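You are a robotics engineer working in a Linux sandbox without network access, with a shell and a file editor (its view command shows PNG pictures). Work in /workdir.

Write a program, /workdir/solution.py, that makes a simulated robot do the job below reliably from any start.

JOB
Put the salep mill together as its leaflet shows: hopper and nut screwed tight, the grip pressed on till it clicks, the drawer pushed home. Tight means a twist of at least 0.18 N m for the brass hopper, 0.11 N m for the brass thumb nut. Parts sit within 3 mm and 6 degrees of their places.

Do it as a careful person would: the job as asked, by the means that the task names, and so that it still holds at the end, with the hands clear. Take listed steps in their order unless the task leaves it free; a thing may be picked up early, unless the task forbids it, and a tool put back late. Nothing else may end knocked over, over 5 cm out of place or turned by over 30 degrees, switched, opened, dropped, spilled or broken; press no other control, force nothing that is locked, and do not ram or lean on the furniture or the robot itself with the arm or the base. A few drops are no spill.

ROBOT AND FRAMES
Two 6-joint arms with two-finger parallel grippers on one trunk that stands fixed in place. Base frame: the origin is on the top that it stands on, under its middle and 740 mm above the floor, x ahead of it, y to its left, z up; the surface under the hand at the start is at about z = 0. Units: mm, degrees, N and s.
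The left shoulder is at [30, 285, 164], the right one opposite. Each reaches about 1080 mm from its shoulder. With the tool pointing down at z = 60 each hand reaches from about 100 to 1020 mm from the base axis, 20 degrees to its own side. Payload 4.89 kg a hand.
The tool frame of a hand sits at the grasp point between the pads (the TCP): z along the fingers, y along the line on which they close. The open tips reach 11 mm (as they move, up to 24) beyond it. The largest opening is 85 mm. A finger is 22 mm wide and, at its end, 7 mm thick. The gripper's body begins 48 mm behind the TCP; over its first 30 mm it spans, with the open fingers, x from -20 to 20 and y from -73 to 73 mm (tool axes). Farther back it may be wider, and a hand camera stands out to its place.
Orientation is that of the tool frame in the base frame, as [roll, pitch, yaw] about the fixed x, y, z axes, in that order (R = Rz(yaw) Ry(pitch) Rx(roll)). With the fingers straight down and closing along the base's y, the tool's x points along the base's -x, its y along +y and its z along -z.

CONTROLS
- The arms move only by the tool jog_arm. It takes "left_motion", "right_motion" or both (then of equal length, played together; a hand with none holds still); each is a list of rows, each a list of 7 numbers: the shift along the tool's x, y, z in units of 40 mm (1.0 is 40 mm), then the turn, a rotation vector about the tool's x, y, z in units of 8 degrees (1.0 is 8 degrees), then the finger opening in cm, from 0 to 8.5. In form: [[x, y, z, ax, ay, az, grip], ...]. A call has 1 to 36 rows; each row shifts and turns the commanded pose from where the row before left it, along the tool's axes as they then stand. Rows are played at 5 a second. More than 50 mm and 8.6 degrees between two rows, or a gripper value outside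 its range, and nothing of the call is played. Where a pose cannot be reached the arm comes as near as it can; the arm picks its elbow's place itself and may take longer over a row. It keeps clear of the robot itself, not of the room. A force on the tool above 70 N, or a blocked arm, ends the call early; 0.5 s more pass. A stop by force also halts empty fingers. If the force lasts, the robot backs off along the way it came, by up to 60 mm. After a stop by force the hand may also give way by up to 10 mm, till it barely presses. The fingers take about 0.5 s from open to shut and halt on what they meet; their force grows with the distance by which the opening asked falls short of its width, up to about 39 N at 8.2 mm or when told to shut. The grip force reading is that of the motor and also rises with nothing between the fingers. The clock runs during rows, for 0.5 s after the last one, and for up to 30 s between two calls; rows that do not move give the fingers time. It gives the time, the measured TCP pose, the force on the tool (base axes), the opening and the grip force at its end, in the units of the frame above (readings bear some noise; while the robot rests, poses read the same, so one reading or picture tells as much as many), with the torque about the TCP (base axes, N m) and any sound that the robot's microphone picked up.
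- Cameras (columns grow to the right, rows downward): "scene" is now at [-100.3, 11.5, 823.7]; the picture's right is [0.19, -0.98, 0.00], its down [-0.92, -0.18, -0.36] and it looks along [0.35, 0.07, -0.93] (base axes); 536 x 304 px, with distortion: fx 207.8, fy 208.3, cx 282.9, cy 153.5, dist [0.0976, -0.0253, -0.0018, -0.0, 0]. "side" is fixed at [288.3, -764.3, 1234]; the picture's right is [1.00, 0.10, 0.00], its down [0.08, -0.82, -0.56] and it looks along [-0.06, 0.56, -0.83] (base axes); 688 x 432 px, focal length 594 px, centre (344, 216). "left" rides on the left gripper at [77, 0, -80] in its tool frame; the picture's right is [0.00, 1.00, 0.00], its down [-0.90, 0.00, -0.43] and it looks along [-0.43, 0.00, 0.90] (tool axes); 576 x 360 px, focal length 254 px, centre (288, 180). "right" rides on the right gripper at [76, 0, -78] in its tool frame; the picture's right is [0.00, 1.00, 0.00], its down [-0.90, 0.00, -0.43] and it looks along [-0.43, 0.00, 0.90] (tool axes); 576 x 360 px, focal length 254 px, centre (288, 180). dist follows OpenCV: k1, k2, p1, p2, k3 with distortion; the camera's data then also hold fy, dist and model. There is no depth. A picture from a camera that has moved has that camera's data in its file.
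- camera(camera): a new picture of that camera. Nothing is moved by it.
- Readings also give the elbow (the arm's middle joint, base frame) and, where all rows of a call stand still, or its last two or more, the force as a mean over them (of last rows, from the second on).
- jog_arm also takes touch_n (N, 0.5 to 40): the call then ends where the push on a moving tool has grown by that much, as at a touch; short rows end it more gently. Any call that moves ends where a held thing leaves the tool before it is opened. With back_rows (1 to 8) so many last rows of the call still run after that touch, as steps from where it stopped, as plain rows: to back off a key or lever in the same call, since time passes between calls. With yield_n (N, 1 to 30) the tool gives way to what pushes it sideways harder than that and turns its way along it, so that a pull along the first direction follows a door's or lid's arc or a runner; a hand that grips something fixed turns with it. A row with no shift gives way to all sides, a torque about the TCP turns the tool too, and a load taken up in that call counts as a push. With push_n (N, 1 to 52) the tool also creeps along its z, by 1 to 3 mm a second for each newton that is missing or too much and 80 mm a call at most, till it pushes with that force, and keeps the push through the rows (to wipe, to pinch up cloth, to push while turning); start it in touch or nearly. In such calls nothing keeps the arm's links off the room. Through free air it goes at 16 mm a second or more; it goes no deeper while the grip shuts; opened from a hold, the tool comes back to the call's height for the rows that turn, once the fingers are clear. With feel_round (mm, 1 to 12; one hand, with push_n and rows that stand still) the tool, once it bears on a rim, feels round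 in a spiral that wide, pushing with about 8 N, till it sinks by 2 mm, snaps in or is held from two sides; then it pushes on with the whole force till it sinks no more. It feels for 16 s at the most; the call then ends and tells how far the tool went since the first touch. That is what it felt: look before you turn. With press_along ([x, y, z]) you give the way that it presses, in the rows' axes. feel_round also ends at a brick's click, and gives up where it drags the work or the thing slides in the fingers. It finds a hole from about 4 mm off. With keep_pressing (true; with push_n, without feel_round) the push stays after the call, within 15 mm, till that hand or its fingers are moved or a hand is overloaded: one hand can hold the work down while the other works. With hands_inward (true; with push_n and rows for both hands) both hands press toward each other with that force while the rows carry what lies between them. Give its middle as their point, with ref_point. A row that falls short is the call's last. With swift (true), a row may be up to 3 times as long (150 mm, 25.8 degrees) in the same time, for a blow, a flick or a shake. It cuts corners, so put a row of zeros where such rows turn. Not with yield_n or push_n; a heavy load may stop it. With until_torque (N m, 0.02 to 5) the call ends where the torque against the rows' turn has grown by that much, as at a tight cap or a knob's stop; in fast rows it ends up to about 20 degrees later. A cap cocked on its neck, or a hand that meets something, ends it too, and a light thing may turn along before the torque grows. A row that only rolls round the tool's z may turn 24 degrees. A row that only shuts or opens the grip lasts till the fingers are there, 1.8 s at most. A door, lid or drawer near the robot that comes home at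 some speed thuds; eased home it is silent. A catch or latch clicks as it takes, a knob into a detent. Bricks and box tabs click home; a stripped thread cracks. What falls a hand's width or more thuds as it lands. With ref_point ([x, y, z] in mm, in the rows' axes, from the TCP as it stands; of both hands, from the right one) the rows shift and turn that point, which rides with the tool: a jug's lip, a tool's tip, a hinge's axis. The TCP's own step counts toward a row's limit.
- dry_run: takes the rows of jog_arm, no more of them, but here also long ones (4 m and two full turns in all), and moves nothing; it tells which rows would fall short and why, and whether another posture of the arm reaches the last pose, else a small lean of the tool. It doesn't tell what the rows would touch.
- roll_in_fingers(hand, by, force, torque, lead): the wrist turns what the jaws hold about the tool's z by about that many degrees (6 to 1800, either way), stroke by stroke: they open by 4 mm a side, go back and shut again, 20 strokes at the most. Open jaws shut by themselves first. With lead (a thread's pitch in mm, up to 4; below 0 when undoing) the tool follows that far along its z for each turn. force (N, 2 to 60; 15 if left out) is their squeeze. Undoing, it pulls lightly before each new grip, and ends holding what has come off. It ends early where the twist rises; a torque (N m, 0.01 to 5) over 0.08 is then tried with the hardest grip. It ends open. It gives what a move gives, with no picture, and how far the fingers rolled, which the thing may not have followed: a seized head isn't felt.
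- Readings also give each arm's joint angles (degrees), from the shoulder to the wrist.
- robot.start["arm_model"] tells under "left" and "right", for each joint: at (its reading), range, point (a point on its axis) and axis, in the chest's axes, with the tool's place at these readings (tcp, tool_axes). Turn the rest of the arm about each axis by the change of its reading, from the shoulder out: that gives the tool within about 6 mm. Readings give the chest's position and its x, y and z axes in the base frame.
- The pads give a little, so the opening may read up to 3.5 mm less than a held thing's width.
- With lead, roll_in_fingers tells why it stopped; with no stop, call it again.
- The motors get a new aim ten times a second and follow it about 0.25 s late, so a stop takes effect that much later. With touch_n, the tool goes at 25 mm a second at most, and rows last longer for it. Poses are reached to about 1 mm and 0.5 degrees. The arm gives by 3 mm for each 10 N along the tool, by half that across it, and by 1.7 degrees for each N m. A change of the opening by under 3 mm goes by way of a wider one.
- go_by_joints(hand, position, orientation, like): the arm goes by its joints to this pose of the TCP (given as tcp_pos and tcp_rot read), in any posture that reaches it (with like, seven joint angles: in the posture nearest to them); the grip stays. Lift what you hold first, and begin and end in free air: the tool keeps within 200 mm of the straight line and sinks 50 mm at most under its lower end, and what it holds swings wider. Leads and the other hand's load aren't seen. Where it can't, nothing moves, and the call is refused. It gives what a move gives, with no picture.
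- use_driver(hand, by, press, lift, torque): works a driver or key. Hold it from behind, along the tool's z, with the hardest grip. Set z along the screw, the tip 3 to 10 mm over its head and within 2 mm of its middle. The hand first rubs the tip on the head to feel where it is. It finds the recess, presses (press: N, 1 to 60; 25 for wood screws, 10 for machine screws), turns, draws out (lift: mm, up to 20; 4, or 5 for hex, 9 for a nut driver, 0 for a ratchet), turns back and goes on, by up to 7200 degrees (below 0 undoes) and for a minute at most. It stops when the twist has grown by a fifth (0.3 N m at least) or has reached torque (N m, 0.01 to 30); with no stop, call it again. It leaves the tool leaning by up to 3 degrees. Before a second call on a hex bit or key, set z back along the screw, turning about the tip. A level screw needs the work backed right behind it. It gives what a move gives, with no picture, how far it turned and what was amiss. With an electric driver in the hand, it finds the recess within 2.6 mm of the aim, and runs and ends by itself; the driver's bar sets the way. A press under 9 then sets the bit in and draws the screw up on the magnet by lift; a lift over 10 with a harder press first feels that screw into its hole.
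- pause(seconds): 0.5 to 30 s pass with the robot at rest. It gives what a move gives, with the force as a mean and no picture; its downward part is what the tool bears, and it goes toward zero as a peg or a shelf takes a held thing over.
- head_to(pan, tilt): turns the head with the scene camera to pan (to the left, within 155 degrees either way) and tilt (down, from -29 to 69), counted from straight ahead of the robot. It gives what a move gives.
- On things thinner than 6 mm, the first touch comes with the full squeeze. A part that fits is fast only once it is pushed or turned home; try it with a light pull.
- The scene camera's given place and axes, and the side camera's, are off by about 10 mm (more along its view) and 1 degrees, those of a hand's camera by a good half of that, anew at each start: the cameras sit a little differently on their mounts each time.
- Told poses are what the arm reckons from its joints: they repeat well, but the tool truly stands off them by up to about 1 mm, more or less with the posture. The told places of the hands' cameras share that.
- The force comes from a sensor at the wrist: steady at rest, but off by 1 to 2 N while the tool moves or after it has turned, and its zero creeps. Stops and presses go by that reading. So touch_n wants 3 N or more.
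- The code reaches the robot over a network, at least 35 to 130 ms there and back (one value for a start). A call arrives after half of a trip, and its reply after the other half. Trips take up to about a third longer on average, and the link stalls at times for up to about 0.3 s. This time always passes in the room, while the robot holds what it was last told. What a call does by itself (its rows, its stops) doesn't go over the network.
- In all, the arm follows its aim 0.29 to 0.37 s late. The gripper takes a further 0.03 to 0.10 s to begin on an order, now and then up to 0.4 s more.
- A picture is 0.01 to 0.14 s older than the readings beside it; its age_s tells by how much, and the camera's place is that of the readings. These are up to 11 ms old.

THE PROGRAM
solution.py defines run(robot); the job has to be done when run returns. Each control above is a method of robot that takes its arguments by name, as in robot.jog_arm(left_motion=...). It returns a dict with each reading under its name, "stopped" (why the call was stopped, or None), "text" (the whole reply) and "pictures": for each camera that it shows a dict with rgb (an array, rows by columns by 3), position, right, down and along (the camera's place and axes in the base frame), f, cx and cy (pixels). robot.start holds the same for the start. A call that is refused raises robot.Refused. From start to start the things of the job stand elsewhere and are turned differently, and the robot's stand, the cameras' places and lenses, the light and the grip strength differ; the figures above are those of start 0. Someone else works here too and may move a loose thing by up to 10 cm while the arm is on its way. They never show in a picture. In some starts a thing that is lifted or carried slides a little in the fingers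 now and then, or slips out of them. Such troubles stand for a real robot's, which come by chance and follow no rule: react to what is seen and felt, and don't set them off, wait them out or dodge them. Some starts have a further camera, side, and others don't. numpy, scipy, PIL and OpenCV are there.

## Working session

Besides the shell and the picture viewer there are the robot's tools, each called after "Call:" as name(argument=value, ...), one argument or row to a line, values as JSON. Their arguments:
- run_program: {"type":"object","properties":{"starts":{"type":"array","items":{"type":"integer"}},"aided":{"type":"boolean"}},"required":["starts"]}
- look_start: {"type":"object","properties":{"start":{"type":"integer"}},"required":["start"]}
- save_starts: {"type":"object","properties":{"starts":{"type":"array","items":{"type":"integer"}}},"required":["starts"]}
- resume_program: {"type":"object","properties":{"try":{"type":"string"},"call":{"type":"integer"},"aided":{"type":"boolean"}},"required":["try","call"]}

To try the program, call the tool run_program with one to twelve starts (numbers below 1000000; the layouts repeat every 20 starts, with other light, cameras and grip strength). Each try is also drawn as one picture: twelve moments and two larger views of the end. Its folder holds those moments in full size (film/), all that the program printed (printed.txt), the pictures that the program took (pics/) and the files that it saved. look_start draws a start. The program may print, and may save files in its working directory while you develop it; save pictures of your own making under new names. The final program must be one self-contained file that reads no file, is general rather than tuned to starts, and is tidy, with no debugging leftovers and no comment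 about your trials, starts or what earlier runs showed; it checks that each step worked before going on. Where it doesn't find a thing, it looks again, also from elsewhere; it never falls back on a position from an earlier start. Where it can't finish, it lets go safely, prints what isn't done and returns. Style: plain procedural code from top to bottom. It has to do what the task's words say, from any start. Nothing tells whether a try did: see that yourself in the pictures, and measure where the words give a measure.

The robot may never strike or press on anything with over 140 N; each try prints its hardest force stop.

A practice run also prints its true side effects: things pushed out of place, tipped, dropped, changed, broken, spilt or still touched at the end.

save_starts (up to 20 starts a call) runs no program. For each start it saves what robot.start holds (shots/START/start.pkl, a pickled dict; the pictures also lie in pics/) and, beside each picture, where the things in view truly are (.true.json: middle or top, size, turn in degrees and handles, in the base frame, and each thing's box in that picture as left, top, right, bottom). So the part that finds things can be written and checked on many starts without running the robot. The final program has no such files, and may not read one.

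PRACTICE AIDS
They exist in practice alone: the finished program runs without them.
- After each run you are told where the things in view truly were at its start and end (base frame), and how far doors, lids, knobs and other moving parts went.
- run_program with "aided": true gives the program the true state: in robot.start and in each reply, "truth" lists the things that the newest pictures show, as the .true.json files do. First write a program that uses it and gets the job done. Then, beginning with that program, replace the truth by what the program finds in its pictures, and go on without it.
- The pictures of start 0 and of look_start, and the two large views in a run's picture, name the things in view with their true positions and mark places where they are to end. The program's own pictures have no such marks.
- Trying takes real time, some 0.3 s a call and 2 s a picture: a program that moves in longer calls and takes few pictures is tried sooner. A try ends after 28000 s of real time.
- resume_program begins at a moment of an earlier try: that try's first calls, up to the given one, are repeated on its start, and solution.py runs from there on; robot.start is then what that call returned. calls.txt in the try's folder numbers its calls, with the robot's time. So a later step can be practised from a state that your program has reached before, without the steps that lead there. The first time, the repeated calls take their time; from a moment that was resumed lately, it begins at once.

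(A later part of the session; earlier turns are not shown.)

```bash
cd /workdir; wc -l src/*.py; cp -r src /tmp/src_bak5; cat src/a_geom.py src/b_models.py
```

```text
   189 src/a_geom.py
    74 src/b_models.py
    54 src/base0.py
   130 src/c_fit.py
   319 src/d_find.py
   121 src/dev.py
   122 src/e_arm.py
   121 src/f_move.py
   218 src/g_look.py
   160 src/h_plan.py
   459 src/i_skills.py
    59 src/j_run.py
    80 src/old_motion.py
    77 src/test1.py
    42 src/test2.py
    39 src/test3.py
    37 src/test4.py
    21 src/test5.py
    35 src/test6.py
    26 src/test7.py
  2383 total
"""Puts the salep mill together: drawer, spindle, ring burr, hopper, cover, crank, thumb nut and grip, in that order.

Things are found by laying their known outlines on the hand cameras' pictures. Each step is checked by sight, touch or
sound and begun afresh after a setback; the steps are listed at the end of the file.
"""
import contextlib
import functools
import itertools
import re

import cv2
import numpy as np
from scipy import ndimage
from scipy.optimize import linprog
from scipy.spatial import cKDTree
from scipy.spatial.distance import cdist
from scipy.spatial.transform import Rotation

# ---------------------------------------------------------------- poses (4 x 4 matrices; mm, degrees)

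UP = np.array([0.0, 0.0, 1.0])


def shift(x=0.0, y=0.0, z=0.0):
    pose = np.eye(4)
    pose[:3, 3] = x, y, z
    return pose


def turn(x=0.0, y=0.0, z=0.0):
    """The pose of a rotation vector."""
    pose = np.eye(4)
    pose[:3, :3] = cv2.Rodrigues(np.radians(np.array([x, y, z], float)))[0]
    return pose


def inv(pose):
    return np.linalg.inv(pose)


def unit(v):
    v = np.asarray(v, float)
    return v / np.maximum(np.linalg.norm(v, axis=-1, keepdims=True), 1e-9)


def apply(pose, points):
    return np.asarray(points) @ pose[:3, :3].T + pose[:3, 3]


def rotvec(pose):
    return Rotation.from_matrix(pose[:3, :3]).as_rotvec(degrees=True)


def wrap(angle, period=360.0):
    return (angle + period / 2) % period - period / 2


def heading(v):
    return float(np.degrees(np.arctan2(v[1], v[0])))


def tilt(pose):
    return float(np.degrees(np.arccos(np.clip(pose[2, 2], -1, 1))))


def apart(one, other):
    """The distance and the angle between two poses."""
    return np.linalg.norm(one[:3, 3] - other[:3, 3]), np.linalg.norm(rotvec(inv(one) @ other))


def nudged(pose, x, about=(0, 0, 0)):
    """The pose shifted by x[:3] and turned by x[3:6] (outer axes) about one of its own points."""
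    centre = apply(pose, about)
    return shift(*(centre + x[:3])) @ turn(*x[3:6]) @ shift(*-centre) @ pose


# ---------------------------------------------------------------- solids and their outlines

SIDES = 48


def in_polygon(corners, u, v):
    inside = np.zeros(u.shape, bool)
    for (u0, v0), (u1, v1) in zip(corners, np.roll(corners, -1, axis=0)):
        if v0 != v1:
            inside ^= ((v0 > v) != (v1 > v)) & (u < u0 + (v - v0) * (u1 - u0) / (v1 - v0))
    return inside


def arc(radius, first=0.0, last=360.0 - 360.0 / SIDES, count=SIDES):
    angles = np.radians(np.linspace(first, last, count))
    return radius * np.c_[np.cos(angles), np.sin(angles)]


def lathe(stuff, profile, pose=np.eye(4)):
    """A turned solid; the profile lists (radius, height) up the outside and down the inside."""
    profile = np.array(profile, float)
    rings = np.array([np.c_[arc(max(r, 1e-3)), np.full(SIDES, z)] for r, z in profile])
    return dict(stuff=stuff, pose=pose, rings=rings,
                inside=lambda p: in_polygon(profile, np.hypot(p[:, 0], p[:, 1]), p[:, 2]))


def prism(stuff, corners, low, high, pose=np.eye(4)):
    """An outline (counter-clockwise) drawn up from one height to another."""
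    corners = np.array(corners, float)
    side = unit(np.roll(corners, -1, axis=0) - corners)
    inset = corners + 1e-2 * (side + np.roll(side, 1, axis=0)) @ [[0, 1], [-1, 0]]
    rings = np.array([np.c_[c, np.full(len(c), z)]
                      for c, z in ((inset, low), (corners, low), (corners, high), (inset, high))])
    return dict(stuff=stuff, pose=pose, rings=rings, capped=True,
                inside=lambda p: in_polygon(corners, p[:, 0], p[:, 1]) & (p[:, 2] >= low) & (p[:, 2] < high))


def block(stuff, x0, x1, y0, y1, low, high):
    return prism(stuff, [(x0, y0), (x1, y0), (x1, y1), (x0, y1)], low, high)


def tray(outer, inner):
    """A block with another taken out of its top."""
    return dict(outer, rings=np.vstack([outer["rings"][:3], inner["rings"][2::-1]]),
                inside=lambda p: outer["inside"](p) & ~inner["inside"](p))


def edges_of(solid, gap):
    """Points along a solid's edges, each with its direction and the normals of its two faces."""
    a = apply(solid["pose"], solid["rings"])
    b, c = np.roll(a, -1, axis=1), np.roll(a, -1, axis=0)
    normal = unit(np.cross(np.roll(c, -1, axis=1) - a, c - b))
    real = np.ptp(a, axis=1).max(axis=1) > 0.1
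    if solid.get("capped"):
        real[[0, -1]] = False
    rows = []
    for i in np.flatnonzero(real):
        walked = 0.0
        for j in range(a.shape[1]):
            length = np.linalg.norm(b[i, j] - a[i, j])
            count = int((walked + length) / gap + 0.37) - int(walked / gap + 0.37)
            walked += length
            sides = [(b[i, j], normal[i - 1, j], count)]
            if real[(i + 1) % len(real)]:
                sides.append((c[i, j], normal[i, j - 1], int(np.linalg.norm(c[i, j] - a[i, j]) / gap + 0.37)))
            for end, other, count in sides:
                rows += [(a[i, j] + (k + 0.5) / count * (end - a[i, j]), end - a[i, j], normal[i, j], other)
                         for k in range(count)]
    return rows


def shape(solids, gap, cell):
    """All that is needed to look for a thing and to keep clear of it."""
    point, along, one, other = map(np.array, zip(*[row for s in solids for row in edges_of(s, gap)]))
    corners = np.vstack([apply(s["pose"], s["rings"].reshape(-1, 3)) for s in solids])
    low, high = corners.min(axis=0), corners.max(axis=0)
    origin = low - 2.5 * cell
    size = np.ceil((high - low) / cell).astype(int) + 6
    stuff = np.zeros(size, np.uint8)
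    for s in solids:
        own = apply(s["pose"], s["rings"].reshape(-1, 3))
        span = tuple(slice(int(a), int(b) + 2) for a, b in zip((own.min(axis=0) - origin) / cell,
                                                               (own.max(axis=0) - origin) / cell))
        centres = origin + cell * np.mgrid[span].reshape(3, -1).T
        stuff[span][s["inside"](apply(inv(s["pose"]), centres)).reshape(stuff[span].shape)] = s["stuff"]
    core = ndimage.binary_erosion(stuff > 0)
    skin = np.argwhere((stuff > 0) & ~core)
    skin = skin[np.unique((skin * cell / (2 * gap)).astype(int), axis=0, return_index=True)[1]]
    return dict(point=point, along=unit(along), one=one, other=other, sharp=(one * other).sum(axis=1) < 0.8,
                core=core, origin=origin, cell=cell, middle=(low + high) / 2,
                radius=np.linalg.norm(corners - (low + high) / 2, axis=1).max(),
                skin=origin + cell * skin, stuff=stuff[tuple(skin.T)])


def hidden(thing, points, eye):
    """Which points the thing hides from the eye (all in its own frame)."""
    start, ray = (points - thing["origin"]) / thing["cell"] + 0.5, unit(eye - points) + 1e-9
    one, other = -start / ray, (thing["core"].shape - start) / ray
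    enter, leave = np.maximum(np.minimum(one, other).max(axis=1), 1 / min(thing["cell"], 1)), np.maximum(one, other).min(axis=1)
    near = leave > enter
    if near.any():
        steps = np.minimum(enter[near, None] + np.arange(0, (leave - enter).max(), 2.5), leave[near, None])
        index = [(start[near, k, None] + ray[near, k, None] * steps).astype(np.int32) for k in range(3)]
        near[near] = thing["core"].ravel()[np.ravel_multi_index(index, thing["core"].shape, mode="clip")].any(axis=1)
    return near


def outline(thing, eye):
    """The numbers of the edge points that show from the eye."""
    ray = eye - thing["point"]
    one, other = (thing["one"] * ray).sum(axis=1) > 0, (thing["other"] * ray).sum(axis=1) > 0
    shown = np.flatnonzero((one != other) | (thing["sharp"] & one))
    return shown[~hidden(thing, thing["point"][shown], eye)]


# ---------------------------------------------------------------- the things (origin: on the axis, at the foot)

WALNUT, WOOD, BRASS, STEEL, IRON, PALE = range(1, 7)
HEX = arc(3 ** -0.5, 30, 330, 6)
CRANK_THROW = 72.0
PARTS = ("drawer", "spindle", "ring", "hopper", "cover", "crank", "nut", "grip")
ROUND = ("spindle", "hopper", "cover", "nut", "grip")
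SEATS = dict(drawer=shift(0, -5, 22), spindle=shift(z=58.6), ring=shift(z=70), hopper=shift(z=70), cover=shift(z=118.9),
             crank=shift(z=143.5), nut=shift(z=152), grip=shift(CRANK_THROW, 0, 151.5))
SAG = turn(y=1.5)   # of the crank on its spindle


def make_solids():
    half_collar = np.vstack([arc(24.25, 13, 167, 22), arc(20.55, 164.6, 15.4, 22)])
    box = [
        block(PALE, -69.6, 69.6, -69.6, 69.6, 0, 21.6),
        prism(WALNUT, [(-49.7, -49.7), (-32, -49.7), (-32, 40), (32, 40), (32, -49.7), (49.7, -49.7),
                       (49.7, 49.7), (-49.7, 49.7)], 21.6, 60),
        block(WALNUT, -52.55, 52.55, -52.55, 52.55, 60, 69.9),
        block(BRASS, -30, 30, -52.9, -52.55, 62, 69.6),
        prism(IRON, half_collar, 69.9, 80), prism(IRON, -half_collar, 69.9, 80),
        lathe(IRON, [(3.28, 70.3), (8.06, 70.3), (8.06, 70.6), (3.28, 70.6)])]
    drawer = [
        tray(block(WOOD, -28.4, 28.4, -44.4, 44.4, 0, 33.6), block(WOOD, -25.2, 25.2, -41.2, 41.2, 4, 33.6)),
        lathe(BRASS, [(0, 0), (3.7, 0), (3.7, 10.3), (7.8, 10.3), (7.8, 17.6), (0, 17.6)],
              shift(0, -44.4, 17.2) @ turn(90, 0, 0))]
    spindle = [
        lathe(STEEL, [(0, 0), (2.6, 0), (2.6, 11.8), (14.2, 11.8), (7.7, 29.4), (6, 29.4), (6, 84), (0, 84)]),
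        prism(STEEL, 8.05 * HEX, 84, 93), lathe(STEEL, [(0, 93), (2.95, 93), (2.95, 105), (0, 105)])]
    ring = [
        lathe(STEEL, [(15.6, 0), (19.6, 0), (19.6, 20), (10.9, 20), (9.7, 12)]),
        block(STEEL, 19.3, 24, -4.2, 4.2, 4, 9.5), block(STEEL, -24, -19.3, -4.2, 4.2, 4, 9.5)]
    hopper = [lathe(BRASS, [(24.7, 0), (28.85, 0), (28.95, 55), (26.4, 55), (26.4, 42), (12.8, 24), (12.8, 20), (24.7, 20)])]
    hopper += [lathe(BRASS, [(28.7, z), (29, z), (29, z + 1.15), (28.7, z + 1.15)]) for z in (22.9, 49.6)]
    cover = [lathe(BRASS, [(23.5, 0), (25.9, 0), (25.9, 6), (29, 6), (29, 10), (10, 12.7), (10, 21.8), (6.6, 21.8),
                           (6.6, 6), (23.5, 6)])]
    eye = np.vstack([arc(11.05, 30, 389.99, SIDES + 1), 8.45 * arc(3 ** -0.5, 389.99, 30, 7)])
    crank = [
        prism(IRON, eye, 0, 9),
        prism(IRON, np.vstack([[(9.4, 5.7), (9.4, -5.7)], arc(9.1, -141, 141, 36) + [CRANK_THROW, 0]]), 1, 8.7),
        lathe(STEEL, [(0, 8.7), (3.95, 8.7), (3.95, 24.6), (0, 24.6)], shift(CRANK_THROW))]
    nut = [lathe(BRASS, [(0, 8), (3.05, 8), (3.05, 0), (7.4, 0), (7.4, 4.1), (12.85, 4.1), (12.85, 13.2), (7.8, 13.2),
                         (7.05, 17.8), (3.5, 19.8), (0, 20.5)])]
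    grip = [lathe(WALNUT, [(0, 16), (3.9, 16), (3.9, 0), (8.9, 0), (9.3, 4), (11.7, 12.8), (11.95, 25.8), (9.05, 31),
                           (0, 32.5)])]
    board = [block(WOOD, -135, 127, -100, 100, 0, 10), block(WOOD, 127, 135, -100, 100, 0, 32)]
    puck = [lathe(WOOD, [(3, 10), (16.5, 10), (16.5, 22), (3, 22)], shift(70, -50))]
    panels = ([(x, x + 100, y, y + 88) for x in (-200, -100, 0, 100) for y in (99, 187)]
              + [(-200, -100, 11, 99), (-100, 50, 11, 99), (50, 200, 11, 99)])
    sheet = ([block(PALE, -210, 210, 0, 304, -4, -0.2), block(PALE, -207, 207, 8, 300, -12, -4),
              block(WALNUT, 93, 147, 21, 75, -4, 0.2)]
             + [block(PALE, *panel, -0.2, 0) for panel in panels])
    leaflet = [dict(solid, pose=shift(-96, 0, 2) @ turn(0, 0, -90) @ turn(60, 0, 0)) for solid in sheet]
    finger = [block(IRON, -12, 12, -1, 14, -39, 1), block(IRON, -20, 20, -1, 40, -70, -26)]
    return {"box": box, "drawer": drawer, "spindle": spindle, "ring": ring, "hopper": hopper, "cover": cover,
            "crank": crank, "nut": nut, "grip": grip, "left board": board + puck, "right board": board,
            "leaflet": leaflet, "finger": finger}


SOLIDS = make_solids()
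GRAIN = {"box": (2.0, 1.0), "left board": (3.0, 1.0), "right board": (3.0, 1.0), "leaflet": (6.0, 2.5), "finger": (6.0, 1.5)}
THINGS = {name: shape(solids, *GRAIN.get(name, (1.5, 0.5))) for name, solids in SOLIDS.items()}
THINGS["bare box"] = THINGS["box"]


def tip_reach(opening):
    """How far the finger tips stand out beyond the TCP."""
    return 11 + 57.15 * (np.sqrt(1 - (opening / 114.3 - 0.095) ** 2) - 0.761)


def pad_poses(opening):
    return [turn(0, 0, side) @ shift(0, opening / 2, tip_reach(opening)) for side in (0, 180)]
```

```bash
cd /workdir; cat src/i_skills.py
```

```text
# ---------------------------------------------------------------- taking and putting down

def come_down(hand, goal):
    """Lower the hand to a pose, feeling for the last of the way."""
    if aims[hand][2, 3] > goal[2, 3] + 50:
        reach(hand, shift(z=aims[hand][2, 3] - goal[2, 3] - 5) @ goal, shift(z=40) @ goal, rest=0)
    reach(hand, shift(z=0.8 * (aims[hand][2, 3] - goal[2, 3])) @ goal, goal, pace=5, touch_n=6)


def take(name, hand, grasp, width):
    """Shut the hand on a thing, having looked that it is still there."""
    travel(hand, world[name] @ grasp, width + SLACK)
    if review(look(hand), name) > 12:
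        raise Setback(f"the {name} or a thing near it has moved")
    goal = world[name] @ grasp
    clear = apply(world[name], THINGS[name]["point"])[:, 2].max() - apply(goal, hand_corners(width))[:, 2].min() + 15
    if aims[hand][2, 3] > goal[2, 3] + max(clear, 35) + 15:
        reach(hand, shift(z=max(clear, 35)) @ goal)
        if follow(name, look(hand)) > 12:
            raise Setback(f"the {name} has moved")
    lost[name] = apply(world[name], THINGS[name]["middle"])
    come_down(hand, world[name] @ grasp)
    in_hand = inv(tool_pose(hand)) @ world[name]
    set_jaws(hand, 0)
    if not -4.5 < opening_of(hand) - width < 2.5:
        balked.append((hand, aims[hand]))
        raise Setback(f"the fingers missed the {name}")
    del lost[name]
    return in_hand


def pick(name, choice):
    """Take a part and lift it, first drawing it out if it reaches into the drawer's opening."""
    hand, grasp, width = choice
    held[hand] = name, take(name, hand, grasp, width), width
    x, y, z = apply(inv(world["box"]) @ world.pop(name), THINGS[name]["point"]).T
    depth = y[(np.abs(x) < 32) & (y < 40) & (z < 60)].max(initial=-52) + 52
    del seen[name]
    if depth:
        move(hand, world["box"] @ shift(y=-depth - 4) @ inv(world["box"]) @ aims[hand], pace=6)
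    move(hand, shift(z=45) @ aims[hand])
    check_load(hand, look(hand))
    return hand


def check_load(hand, view):
    """Measure how the load sits in the fingers, where it may have slid or tipped between the pads."""
    name, in_hand, width = held[hand]
    own = [dict(view, tool=np.eye(4), held=[])]
    pose, score = fit(name, in_hand, own, [0.7, 0.7, 0.4, 1.5, 0.7, 1], (4, 3, 2, 2))
    slides = [(0, 0, 0)] + [(x, z, angle) for x in (-5, 0, 5) for z in (0, 6) for angle in (-12, 0, 12)] * bool(score < FOUND)
    slid, better = max((fit(name, shift(x, 0, z + 15) @ turn(y=angle) @ shift(z=-15) @ in_hand, own, [5, 0.7, 5, 1.5, 10, 1],
                            (10, 7, 5, 3, 2, 2)) for x, z, angle in slides), key=lambda found: found[1])
    pose = slid if better > score + 0.05 else pose
    if match(name, pose, own, []) < STILL or abs(opening_of(hand) - width) > 4.5:
        raise Setback(f"the {name} sits askew in the fingers")
    held[hand] = name, pose, width


def let_go(hand):
    """Open the fingers and rise clear."""
    if hand in held:
        name, in_hand, width = held.pop(hand)
        world[name] = tool_pose(hand) @ in_hand
        set_jaws(hand, width + SLACK)
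    elif jaws[hand] == 0 and opening_of(hand) > 1:
        set_jaws(hand, opening_of(hand) + SLACK)
    rise(hand)


def put_down(hand):
    """Set the load down at a free spot, as upright as the grip allows."""
    name, in_hand, width = held[hand]
    spots = free_spots(name, aims[hand])
    for lean in LEANS[name] + (180 - tilt(in_hand),):
        ways = placings(name, spots, lean, inv(in_hand), width)
        number = choose_way(hand, ways)
        if number is not None:
            goal = ways[number][0] @ inv(in_hand)
            travel(hand, goal)
            come_down(hand, shift(z=30) @ goal)
            if not move(hand, shift(z=5) @ goal, pace=4, rest=0, touch_n=5):
                move(hand, shift(z=-1.5) @ goal, pace=1.5, touch_n=4)
            let_go(hand)
            lost[name] = apply(world[name], THINGS[name]["middle"])
            return
    raise Setback(f"there is no place to put the {name} down")


def set_aside(name):
    """Move a part to a free spot; returns whether it could be taken."""
    search_all(name)
    choice = grasp_for_moving(name)
    if choice:
        put_down(pick(name, choice))
    return bool(choice)


def drag_clear(name):
    """With the shut finger tips on its top, draw a part a little away from what hems it in."""
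    points = apply(world[name], THINGS[name]["skin"])
    top = points[np.argmax(points[:, 2] - 0.05 * np.linalg.norm(points - points.mean(axis=0), axis=1))]
    floor = top * (1, 1, 0) + np.mgrid[-120:121:4, -120:121:4, 0:1].reshape(3, -1).T
    feet = [apply(shoulder(hand), np.c_[arc(75), np.zeros(SIDES)]) for hand in HANDS] + [np.c_[arc(60), np.zeros(SIDES)]]
    walls = cKDTree(np.vstack([cloud(around(name)), floor[ground(floor) > points[:, 2].min() + 5], *feet])[:, :2])
    step = min(arc(10, 0, 330, 12), key=lambda step: np.sum(1 / (walls.query(points[:, :2] + step)[0] + 5) ** 2))
    ways = [[shift(*share * step, 6 + pitch / 6) @ shift(*top) @ turn(z=heading(step) + yaw) @ turn(y=pitch) @ turn(z=spin) @ DOWN
             @ shift(z=-tip_reach(0)) for share in (-0.7, 1.8)] for yaw in YAWS[::3] for pitch in (0, 25, 45) for spin in (0, 180)]
    (cost, number), hand = min((best_way(judge(hand, around(name)), ways, np.eye(4), 0), hand) for hand in HANDS)
    if cost == np.inf:
        raise Setback(f"the {name} lies out of reach")
    start, end = ways[number]
    travel(hand, start, 0)
    lost[name] = top
    come_down(hand, start)
    move(hand, shift(z=-18) @ start, pace=1.2, touch_n=3)
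    move(hand, end @ inv(start) @ aims[hand], pace=2)
    rise(hand)


def get_hold(name, ways):
    """Take a part so that it can be led along one of its ways, first moving it or a neighbour if need be."""
    for hand in list(held):
        if held[hand][0] == name and held[hand][2] > THIN and choose_way(hand, at_box(ways)) is not None:
            return hand
        put_down(hand)
    for _ in range(4):
        search_all(name)
        choice = choose_grasp(name, lambda _, width: at_box(ways) if width > THIN else [])
        if choice:
            return pick(name, choice)
        if not set_aside(name):
            neighbour = in_the_way(name)
            if not (neighbour and set_aside(neighbour)):
                drag_clear(name)
    raise Setback(f"no grip on the {name} lets it be fitted")


def fetch(name, ways):
    """Bring a part to above the start of one of its ways (in the box's frame). Returns the hand and that way."""
    hand = get_hold(name, ways)
    for _ in range(3):
        number = choose_way(hand, at_box(ways))
        if number is None:
            break
        travel(hand, world["box"] @ ways[number][0] @ inv(held[hand][1]))
        view, in_hand = look(hand), held[hand][1]
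        check_load(hand, view)
        if review(dict(view, held=load_of(hand)), "box") < 12 and max(apart(in_hand, held[hand][1])) < 4:
            return hand, ways[number]
    raise Setback(f"the {name} can't be brought to its place as it is held")


# ---------------------------------------------------------------- fitting the parts

DROPS = dict(   # heights over its seat: where a part is about to meet its close fit, and where the hand leaves it
    spindle=(15, 0), ring=(13, 2.5), hopper=(14, 4.4), cover=(22, 0), crank=(24, 0), nut=(17, 6.8), grip=(21, 0))
THREADS = dict(  # pitch and twist for running a part down; then twist, step and downward push for tightening it
    hopper=(2.0, 0.07, 0.29, 1.2, 16), nut=(1.0, 0.18, 0.17, 3.0, 2))


def add_to_mill(name, seat):
    """Make a fitted part a piece of the box's shape."""
    world.pop(name, None)
    lost.pop(name, None)
    mill[name] = seat
    solids = [dict(solid, pose=place @ solid["pose"]) for part, place in mill.items() for solid in SOLIDS[part]]
    THINGS["box"] = shape(SOLIDS["box"] + solids, *GRAIN["box"])
    sketch.cache_clear()


def sight_box(view):
    """The box's pose as closely as one picture tells it, with the arm's own small errors taken in."""
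    follow("box", view)
    return fit("box", world["box"], [view], [2, 2, 0.7, 0.15, 0.15, 2], (3, 2, 2), around("box"))[0]


def sight_part(name, expected, view, box):
    """A part's pose in the box's frame as a picture shows it near where it is expected, and how well that fits."""
    others = [("bare box", box)] + [(part, box @ place) for part, place in mill.items() if part != name]
    spread = [4, 4, 0.5, 0.5, 0.5, 4] if name == "drawer" else [0.7, 0.7, 3, 2, 2, 4]
    pose, score = fit(name, box @ expected, [view], spread, (6, 4, 3, 2, 2), others)
    return inv(box) @ pose, score


def sight_crank(view, box):
    """Measure the crank's pose in the box's frame, wherever it points."""
    nut, last = [("nut", box @ mill["nut"])], heading(mill["crank"][:, 0])
    found = [fit("crank", box @ SEATS["crank"] @ turn(z=last + angle) @ SAG, [view], [3, 3, 0.7, 1.5, 1.5, 4], others=nut)
             for angle in range(0, 360, 5)]
    pose, score = max(found, key=lambda one: one[1] + 0.1 * (one is found[0]))
    if score < 0.45:
        balked.append((view["hand"], view["tool"]))
        raise Setback("the crank is not to be seen")
    pose = inv(box) @ pose
    add_to_mill("crank", SEATS["crank"] @ turn(z=heading(pose[:, 0])) @ SAG)
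    return pose


def view_of_box(point):
    """A picture of a point of the box's frame."""
    views = look_at(apply(world["box"], point), 220)
    if not views:
        raise Setback("there is no room to look at the box")
    return views[0]


def work_at_box(ways, opening, hands=HANDS, other_pose=None):
    """Bring an empty hand down to the start of the easiest of some tool ways (box's frame). Returns the hand and way."""
    (cost, number), hand = min((best_way(judge(hand, around("box"), [("box", world["box"])], other_pose=other_pose),
                                         at_box(ways), np.eye(4), opening), hand) for hand in hands)
    if cost == np.inf:
        raise Setback("there is no room for the hand at the box")
    travel(hand, world["box"] @ ways[number][0], opening, alone=other_pose is None)
    if review(look(hand), "box") > 6:
        raise Setback("the box or a thing near it has moved")
    come_down(hand, world["box"] @ ways[number][0])
    return hand, ways[number]


def make_room():
    """Clear the lane before the box: shift the box if it faces something that stays put, and move parts aside."""
    search_all("box")
    for way in itertools.islice(roomier_places(), 10):
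        if max(apart(way[0], world["box"])) < 1:
            break
        choice = choose_grasp("box", lambda *_: [way])
        if choice:
            hand, in_hand = choice[0], take("box", *choice)
            lift = shift(z=2.5)
            reach(hand, lift @ aims[hand], lift @ way[0] @ inv(in_hand), way[0] @ inv(in_hand), pace=4)
            world["box"] = way[0]
            let_go(hand)
            follow("box", look(hand))
            break
    for name, pose in around("box", "drawer", "leaflet", *BOARDS):
        if lane_gap(world["box"], cloud([(name, pose)])).min() < 3:
            set_aside(name)


def slide_drawer_in():
    if not held:
        make_room()
    hand, (outside, inside) = fetch("drawer", [[shift(0, out, 1.8) @ SEATS["drawer"] for out in (-98, -46)]])
    come_down(hand, world["box"] @ outside @ inv(held[hand][1]))
    view = look(hand)
    check_load(hand, view)
    if follow("box", view) > 6:
        raise Setback("the box has moved")
    outside, goal = (world["box"] @ pose @ inv(held[hand][1]) for pose in (outside, inside))
    for lift in (shift(), shift(z=1.6), shift(z=-1.4)):
        move(hand, lift @ outside, lift @ goal, pace=4, touch_n=5)
        if apart(tool_pose(hand), goal)[0] < 6 and move(hand, shift(z=-7) @ goal, pace=1.2, touch_n=3):
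            let_go(hand)
            add_to_mill("drawer", shift(z=-1.8) @ inside)
            return
        move(hand, lift @ outside, pace=6)
    raise Setback("the drawer missed its opening")


def sight_drawer(view):
    """Measure how far the drawer stands out of the box."""
    box = sight_box(view)
    pose, score = max((sight_part("drawer", shift(y=-out) @ SEATS["drawer"], view, box) for out in range(0, 60, 5)),
                      key=lambda found: found[1])
    if score < STILL:
        balked.append((view["hand"], view["tool"]))
        raise Setback("the drawer is not to be seen in the box")
    add_to_mill("drawer", pose)
    return SEATS["drawer"][1, 3] - pose[1, 3]


def push_drawer_home():
    """Push on the knob with shut fingers till the drawer is seen to be home."""
    view, knob = view_of_box((0, -70, 39)), SEATS["drawer"] @ shift(0, -62, 11)
    for _ in range(3):
        out = sight_drawer(view)
        if out < 1.8:
            return
        ends = [knob @ turn(x=lean) @ shift(y=-half) @ turn(z=yaw) @ DOWN @ shift(z=-tip_reach(0))
                for lean in (0, 20, 35) for yaw, half in ((90, 11), (270, 11), (0, 13), (180, 13))]
        body = cloud([("bare box", np.eye(4))] + [part for part in mill.items() if part[0] != "drawer"])
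        hand, (start,) = work_at_box([[shift(y=-out - 8) @ end] for end in ends
                                      if box_gaps(hand_boxes(0), apply(inv(end), body)).min() > 3], 0)
        move(hand, world["box"] @ shift(y=out + 3) @ start, pace=4, rest=0, touch_n=5)
        move(hand, world["box"] @ shift(y=out + 15) @ start, pace=1.2, touch_n=4)
        move(hand, world["box"] @ shift(y=out) @ start, rest=0)
        rise(hand)
        view = look(hand)
    raise Setback("the drawer does not go home")


def height_over(hand, seat):
    return (inv(seat) @ tool_pose(hand) @ held[hand][1])[2, 3]


def press(hand, force, *goals, **options):
    """Bear down with a force, standing still or going through some poses."""
    move(hand, *goals, rest=1 if goals else 5, push_n=force, press_along=(-aims[hand][2, :3]).tolist(), **options)
    aims[hand] = tool_pose(hand)


def turn_till_it_drops(hand, seat, depth, strokes):
    """Bear lightly on the load and turn it to and fro about its own axis till it sinks to a depth."""
    for stroke in strokes:
        if height_over(hand, seat) < depth:
            return
        in_hand = held[hand][1]
        press(hand, 4, *(aims[hand] @ in_hand @ turn(z=angle) @ inv(in_hand) for angle in np.linspace(0, stroke, 9)[1:]))


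def check_seat(name, expected, seat, rest, view):
    """See that a part stands on its seat or at most rest above it; returns how far it is turned on it."""
    centred, leeway = shift(*(seat - expected)[:2, 3]) @ expected, 4.5 if name in ("crank", "nut") else 3
    for _ in range(3):
        box = sight_box(view)
        pose, score = max((sight_part(name, start, view, box) for start in (centred, expected)), key=lambda found: found[1])
        off = inv(seat) @ pose
        if score > STILL and np.hypot(*off[:2, 3]) < leeway and off[2, 3] < 3 + rest and tilt(off) < 6:
            return heading(off[:, 0])
        balked.append((view["hand"], view["tool"]))
        view = view_of_box(apply(seat, THINGS[name]["middle"]))
    raise Setback(f"the {name} does not sit in its seat")


def lower_into_seat(name):
    """Lower a part into its seat from above, feeling for the fit where it catches. Returns the hand, box and seat."""
    entry, rest = DROPS[name]
    sweep = (0, 70) if name == "crank" else (0,)
    hand, way = fetch(name, [[shift(z=rest) @ SEATS[name] @ turn(z=yaw + extra) for extra in sweep]
                             for yaw in ((0, 180) if name == "ring" else YAWS)])
    seat, above = shift(z=-rest) @ way[0], shift(z=entry)
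    come_down(hand, above @ world["box"] @ seat @ inv(held[hand][1]))
    view, before = look(hand), world["box"]
    check_load(hand, view)
    box = sight_box(view)
    if apart(box, before)[0] > 4:
        raise Setback("the box has moved")
    if name == "grip":
        seat[:2, 3] = apply(sight_crank(dict(view, held=load_of(hand)), box), (CRANK_THROW, 0, 20))[:2]
        if apart(seat, way[0])[0] > 8:
            raise Setback("the crank has turned")
    goal, link["clicks"] = box @ seat @ inv(held[hand][1]), 0
    move(hand, above @ goal)
    settle(hand, above @ goal, held[hand][1][:3, 3])
    move(hand, shift(z=rest - 1.5) @ goal, pace=1.5, touch_n=5)
    for options in ({}, dict(feel_round=3)):
        if height_over(hand, box @ seat) > rest + (11 if name == "crank" else 2):
            press(hand, 8, **options)
    turn_till_it_drops(hand, box @ seat, rest + 2, dict(crank=[14] * 5 + [-14] * 5, ring=[12, -12, -12]).get(name, []))
    if name != "ring":
        press(hand, 8)
    return hand, box, seat


def insert(name):
    """Put a part into its seat, let go of it and see that it stays there."""
    (hand, box, seat), rest = lower_into_seat(name), DROPS[name][1]
    if not -3.5 < height_over(hand, box @ seat) - rest < 2:
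        balked.append((hand, aims[hand]))
        raise Setback(f"the {name} did not go home in its seat")
    let_go(hand)
    lost[name] = world[name][:3, 3]
    rest *= name in THREADS
    expected = inv(box) @ world[name]
    expected[2, 3] = seat[2, 3] + rest
    add_to_mill(name, shift(z=rest) @ seat @ turn(z=check_seat(name, expected, seat, rest, look(hand))))


def axis_ways(name, angles):
    """Ways for the hand to grip a fitted part from straight above and turn it clockwise by some angles."""
    (_, _, height), width, _, depths, _ = GRIPS[name][0]
    grip = shift(z=mill[name][2, 3] + height - depths[0] + tip_reach(width))
    return [[grip @ turn(z=yaw - angle) @ DOWN for angle in angles] for yaw in YAWS], width + SLACK


def twist_tight(hand, torque, step, push):
    """Grip what lies between the fingers and turn it in small steps; returns whether it stood up to the torque."""
    idle, twists = twist_on(hand), [0.0] * 4
    set_jaws(hand, 0)
    press(hand, push)
    while len(twists) < 28 and np.median(twists[-4:]) < torque:
        move(hand, aims[hand] @ turn(z=step if twists[-1] < torque else step / 3), rest=2, push_n=push)
        twists.append(twist_on(hand) - idle)
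    press(hand, 1)
    set_jaws(hand, opening_of(hand) + SLACK)
    return max(np.median(twists[-4:]), np.median(twists[-12:]) / 0.8) >= torque


def screw_tight(name, hands=HANDS, other_pose=None):
    """Run a part down its thread and tighten it. Returns the hand that did so."""
    pitch, snug, *tightening = THREADS[name]
    hand, way = work_at_box(*axis_ways(name, (0, -40, 60, 120, 180)), hands, other_pose)
    start = world["box"] @ way[0]
    lowest = start[2, 3] - (mill[name][2, 3] - SEATS[name][2, 3])
    set_jaws(hand, 0)
    if abs(opening_of(hand) - GRIPS[name][0][1]) > 4.5:
        raise Setback(f"the fingers missed the {name}")
    press(hand, 5)
    for _ in range(6):
        stopped = call("roll_in_fingers", hand=hand, by=860, force=10, torque=snug, lead=pitch)
        aims[hand], jaws[hand] = tool_pose(hand), opening_of(hand)
        if stopped and "twist" not in stopped:
            raise Setback(f"turning the {name} failed: {stopped}")
        start[:3, 3] = *aims[hand][:2, 3], max(aims[hand][2, 3], lowest)
        mill[name] = shift(z=start[2, 3] - lowest) @ SEATS[name]
        turned = wrap(heading(start[:, 0]) - heading(aims[hand][:, 0]) - 80) + 80
        reach(hand, start @ turn(z=turned / 2), start)
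        if stopped and twist_tight(hand, *tightening):
            rise(hand)
            add_to_mill(name, SEATS[name])
            return hand
    raise Setback(f"the {name} does not come tight")


def tighten_hopper():
    check_seat("hopper", SEATS["hopper"], SEATS["hopper"], 0, look(screw_tight("hopper")))


def tighten_nut():
    """Stand one hand's fingers in the crank's way, so that the spindle can't turn along, and screw the nut tight."""
    stops = [[turn(z=side + yaw - heading(world["box"][:, 0])) @ shift(CRANK_THROW, 0, 147) @ turn(y=55) @ DOWN
              @ turn(z=180) @ shift(z=6 - tip_reach(0))] for side in (90, -90) for yaw in range(-60, 61, 15)]
    holder, _ = work_at_box(stops, 0)
    park(screw_tight("nut", [OTHER[holder]], aims[holder]))
    move(holder, aims[holder] @ shift(z=-35))
    check_seat("nut", SEATS["nut"], SEATS["nut"], 0, view_of_box((0, 0, 160)))


def swing_crank():
    """Turn the spindle forward, by its nut, till the crank points to the side as on the leaflet."""
    for within in (2, 2.5, 3, 4):
        view = view_of_box((0, 0, 175))
        angle = (heading(sight_crank(view, sight_box(view))[:, 0]) + 20) % 360 - 20
        if abs(angle) < within:
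            return
        hand, way = work_at_box(*axis_ways("nut", np.linspace(0, min(angle, 270), 4)))
        set_jaws(hand, 0)
        move(hand, *(world["box"] @ pose for pose in way[1:]))
        let_go(hand)
    raise Setback("the crank does not come round to the side")


def press_grip_on():
    """Press the grip on till it clicks, and by it set the spindle upright in its play."""
    if not held:
        swing_crank()
    hand, box, seat = lower_into_seat("grip")
    if not link["clicks"] and height_over(hand, box @ seat) < 6:
        press(hand, 15)
    if not link["clicks"]:
        balked.append((hand, aims[hand]))
        raise Setback("the grip did not click home")
    (_, in_hand, _), seat[:3, 3] = held.pop(hand), SEATS["grip"][:3, 3]
    add_to_mill("grip", seat)
    move(hand, box @ shift(-1.5, 0, 1) @ seat @ inv(in_hand), pace=1.5)
    let_go(hand)
```

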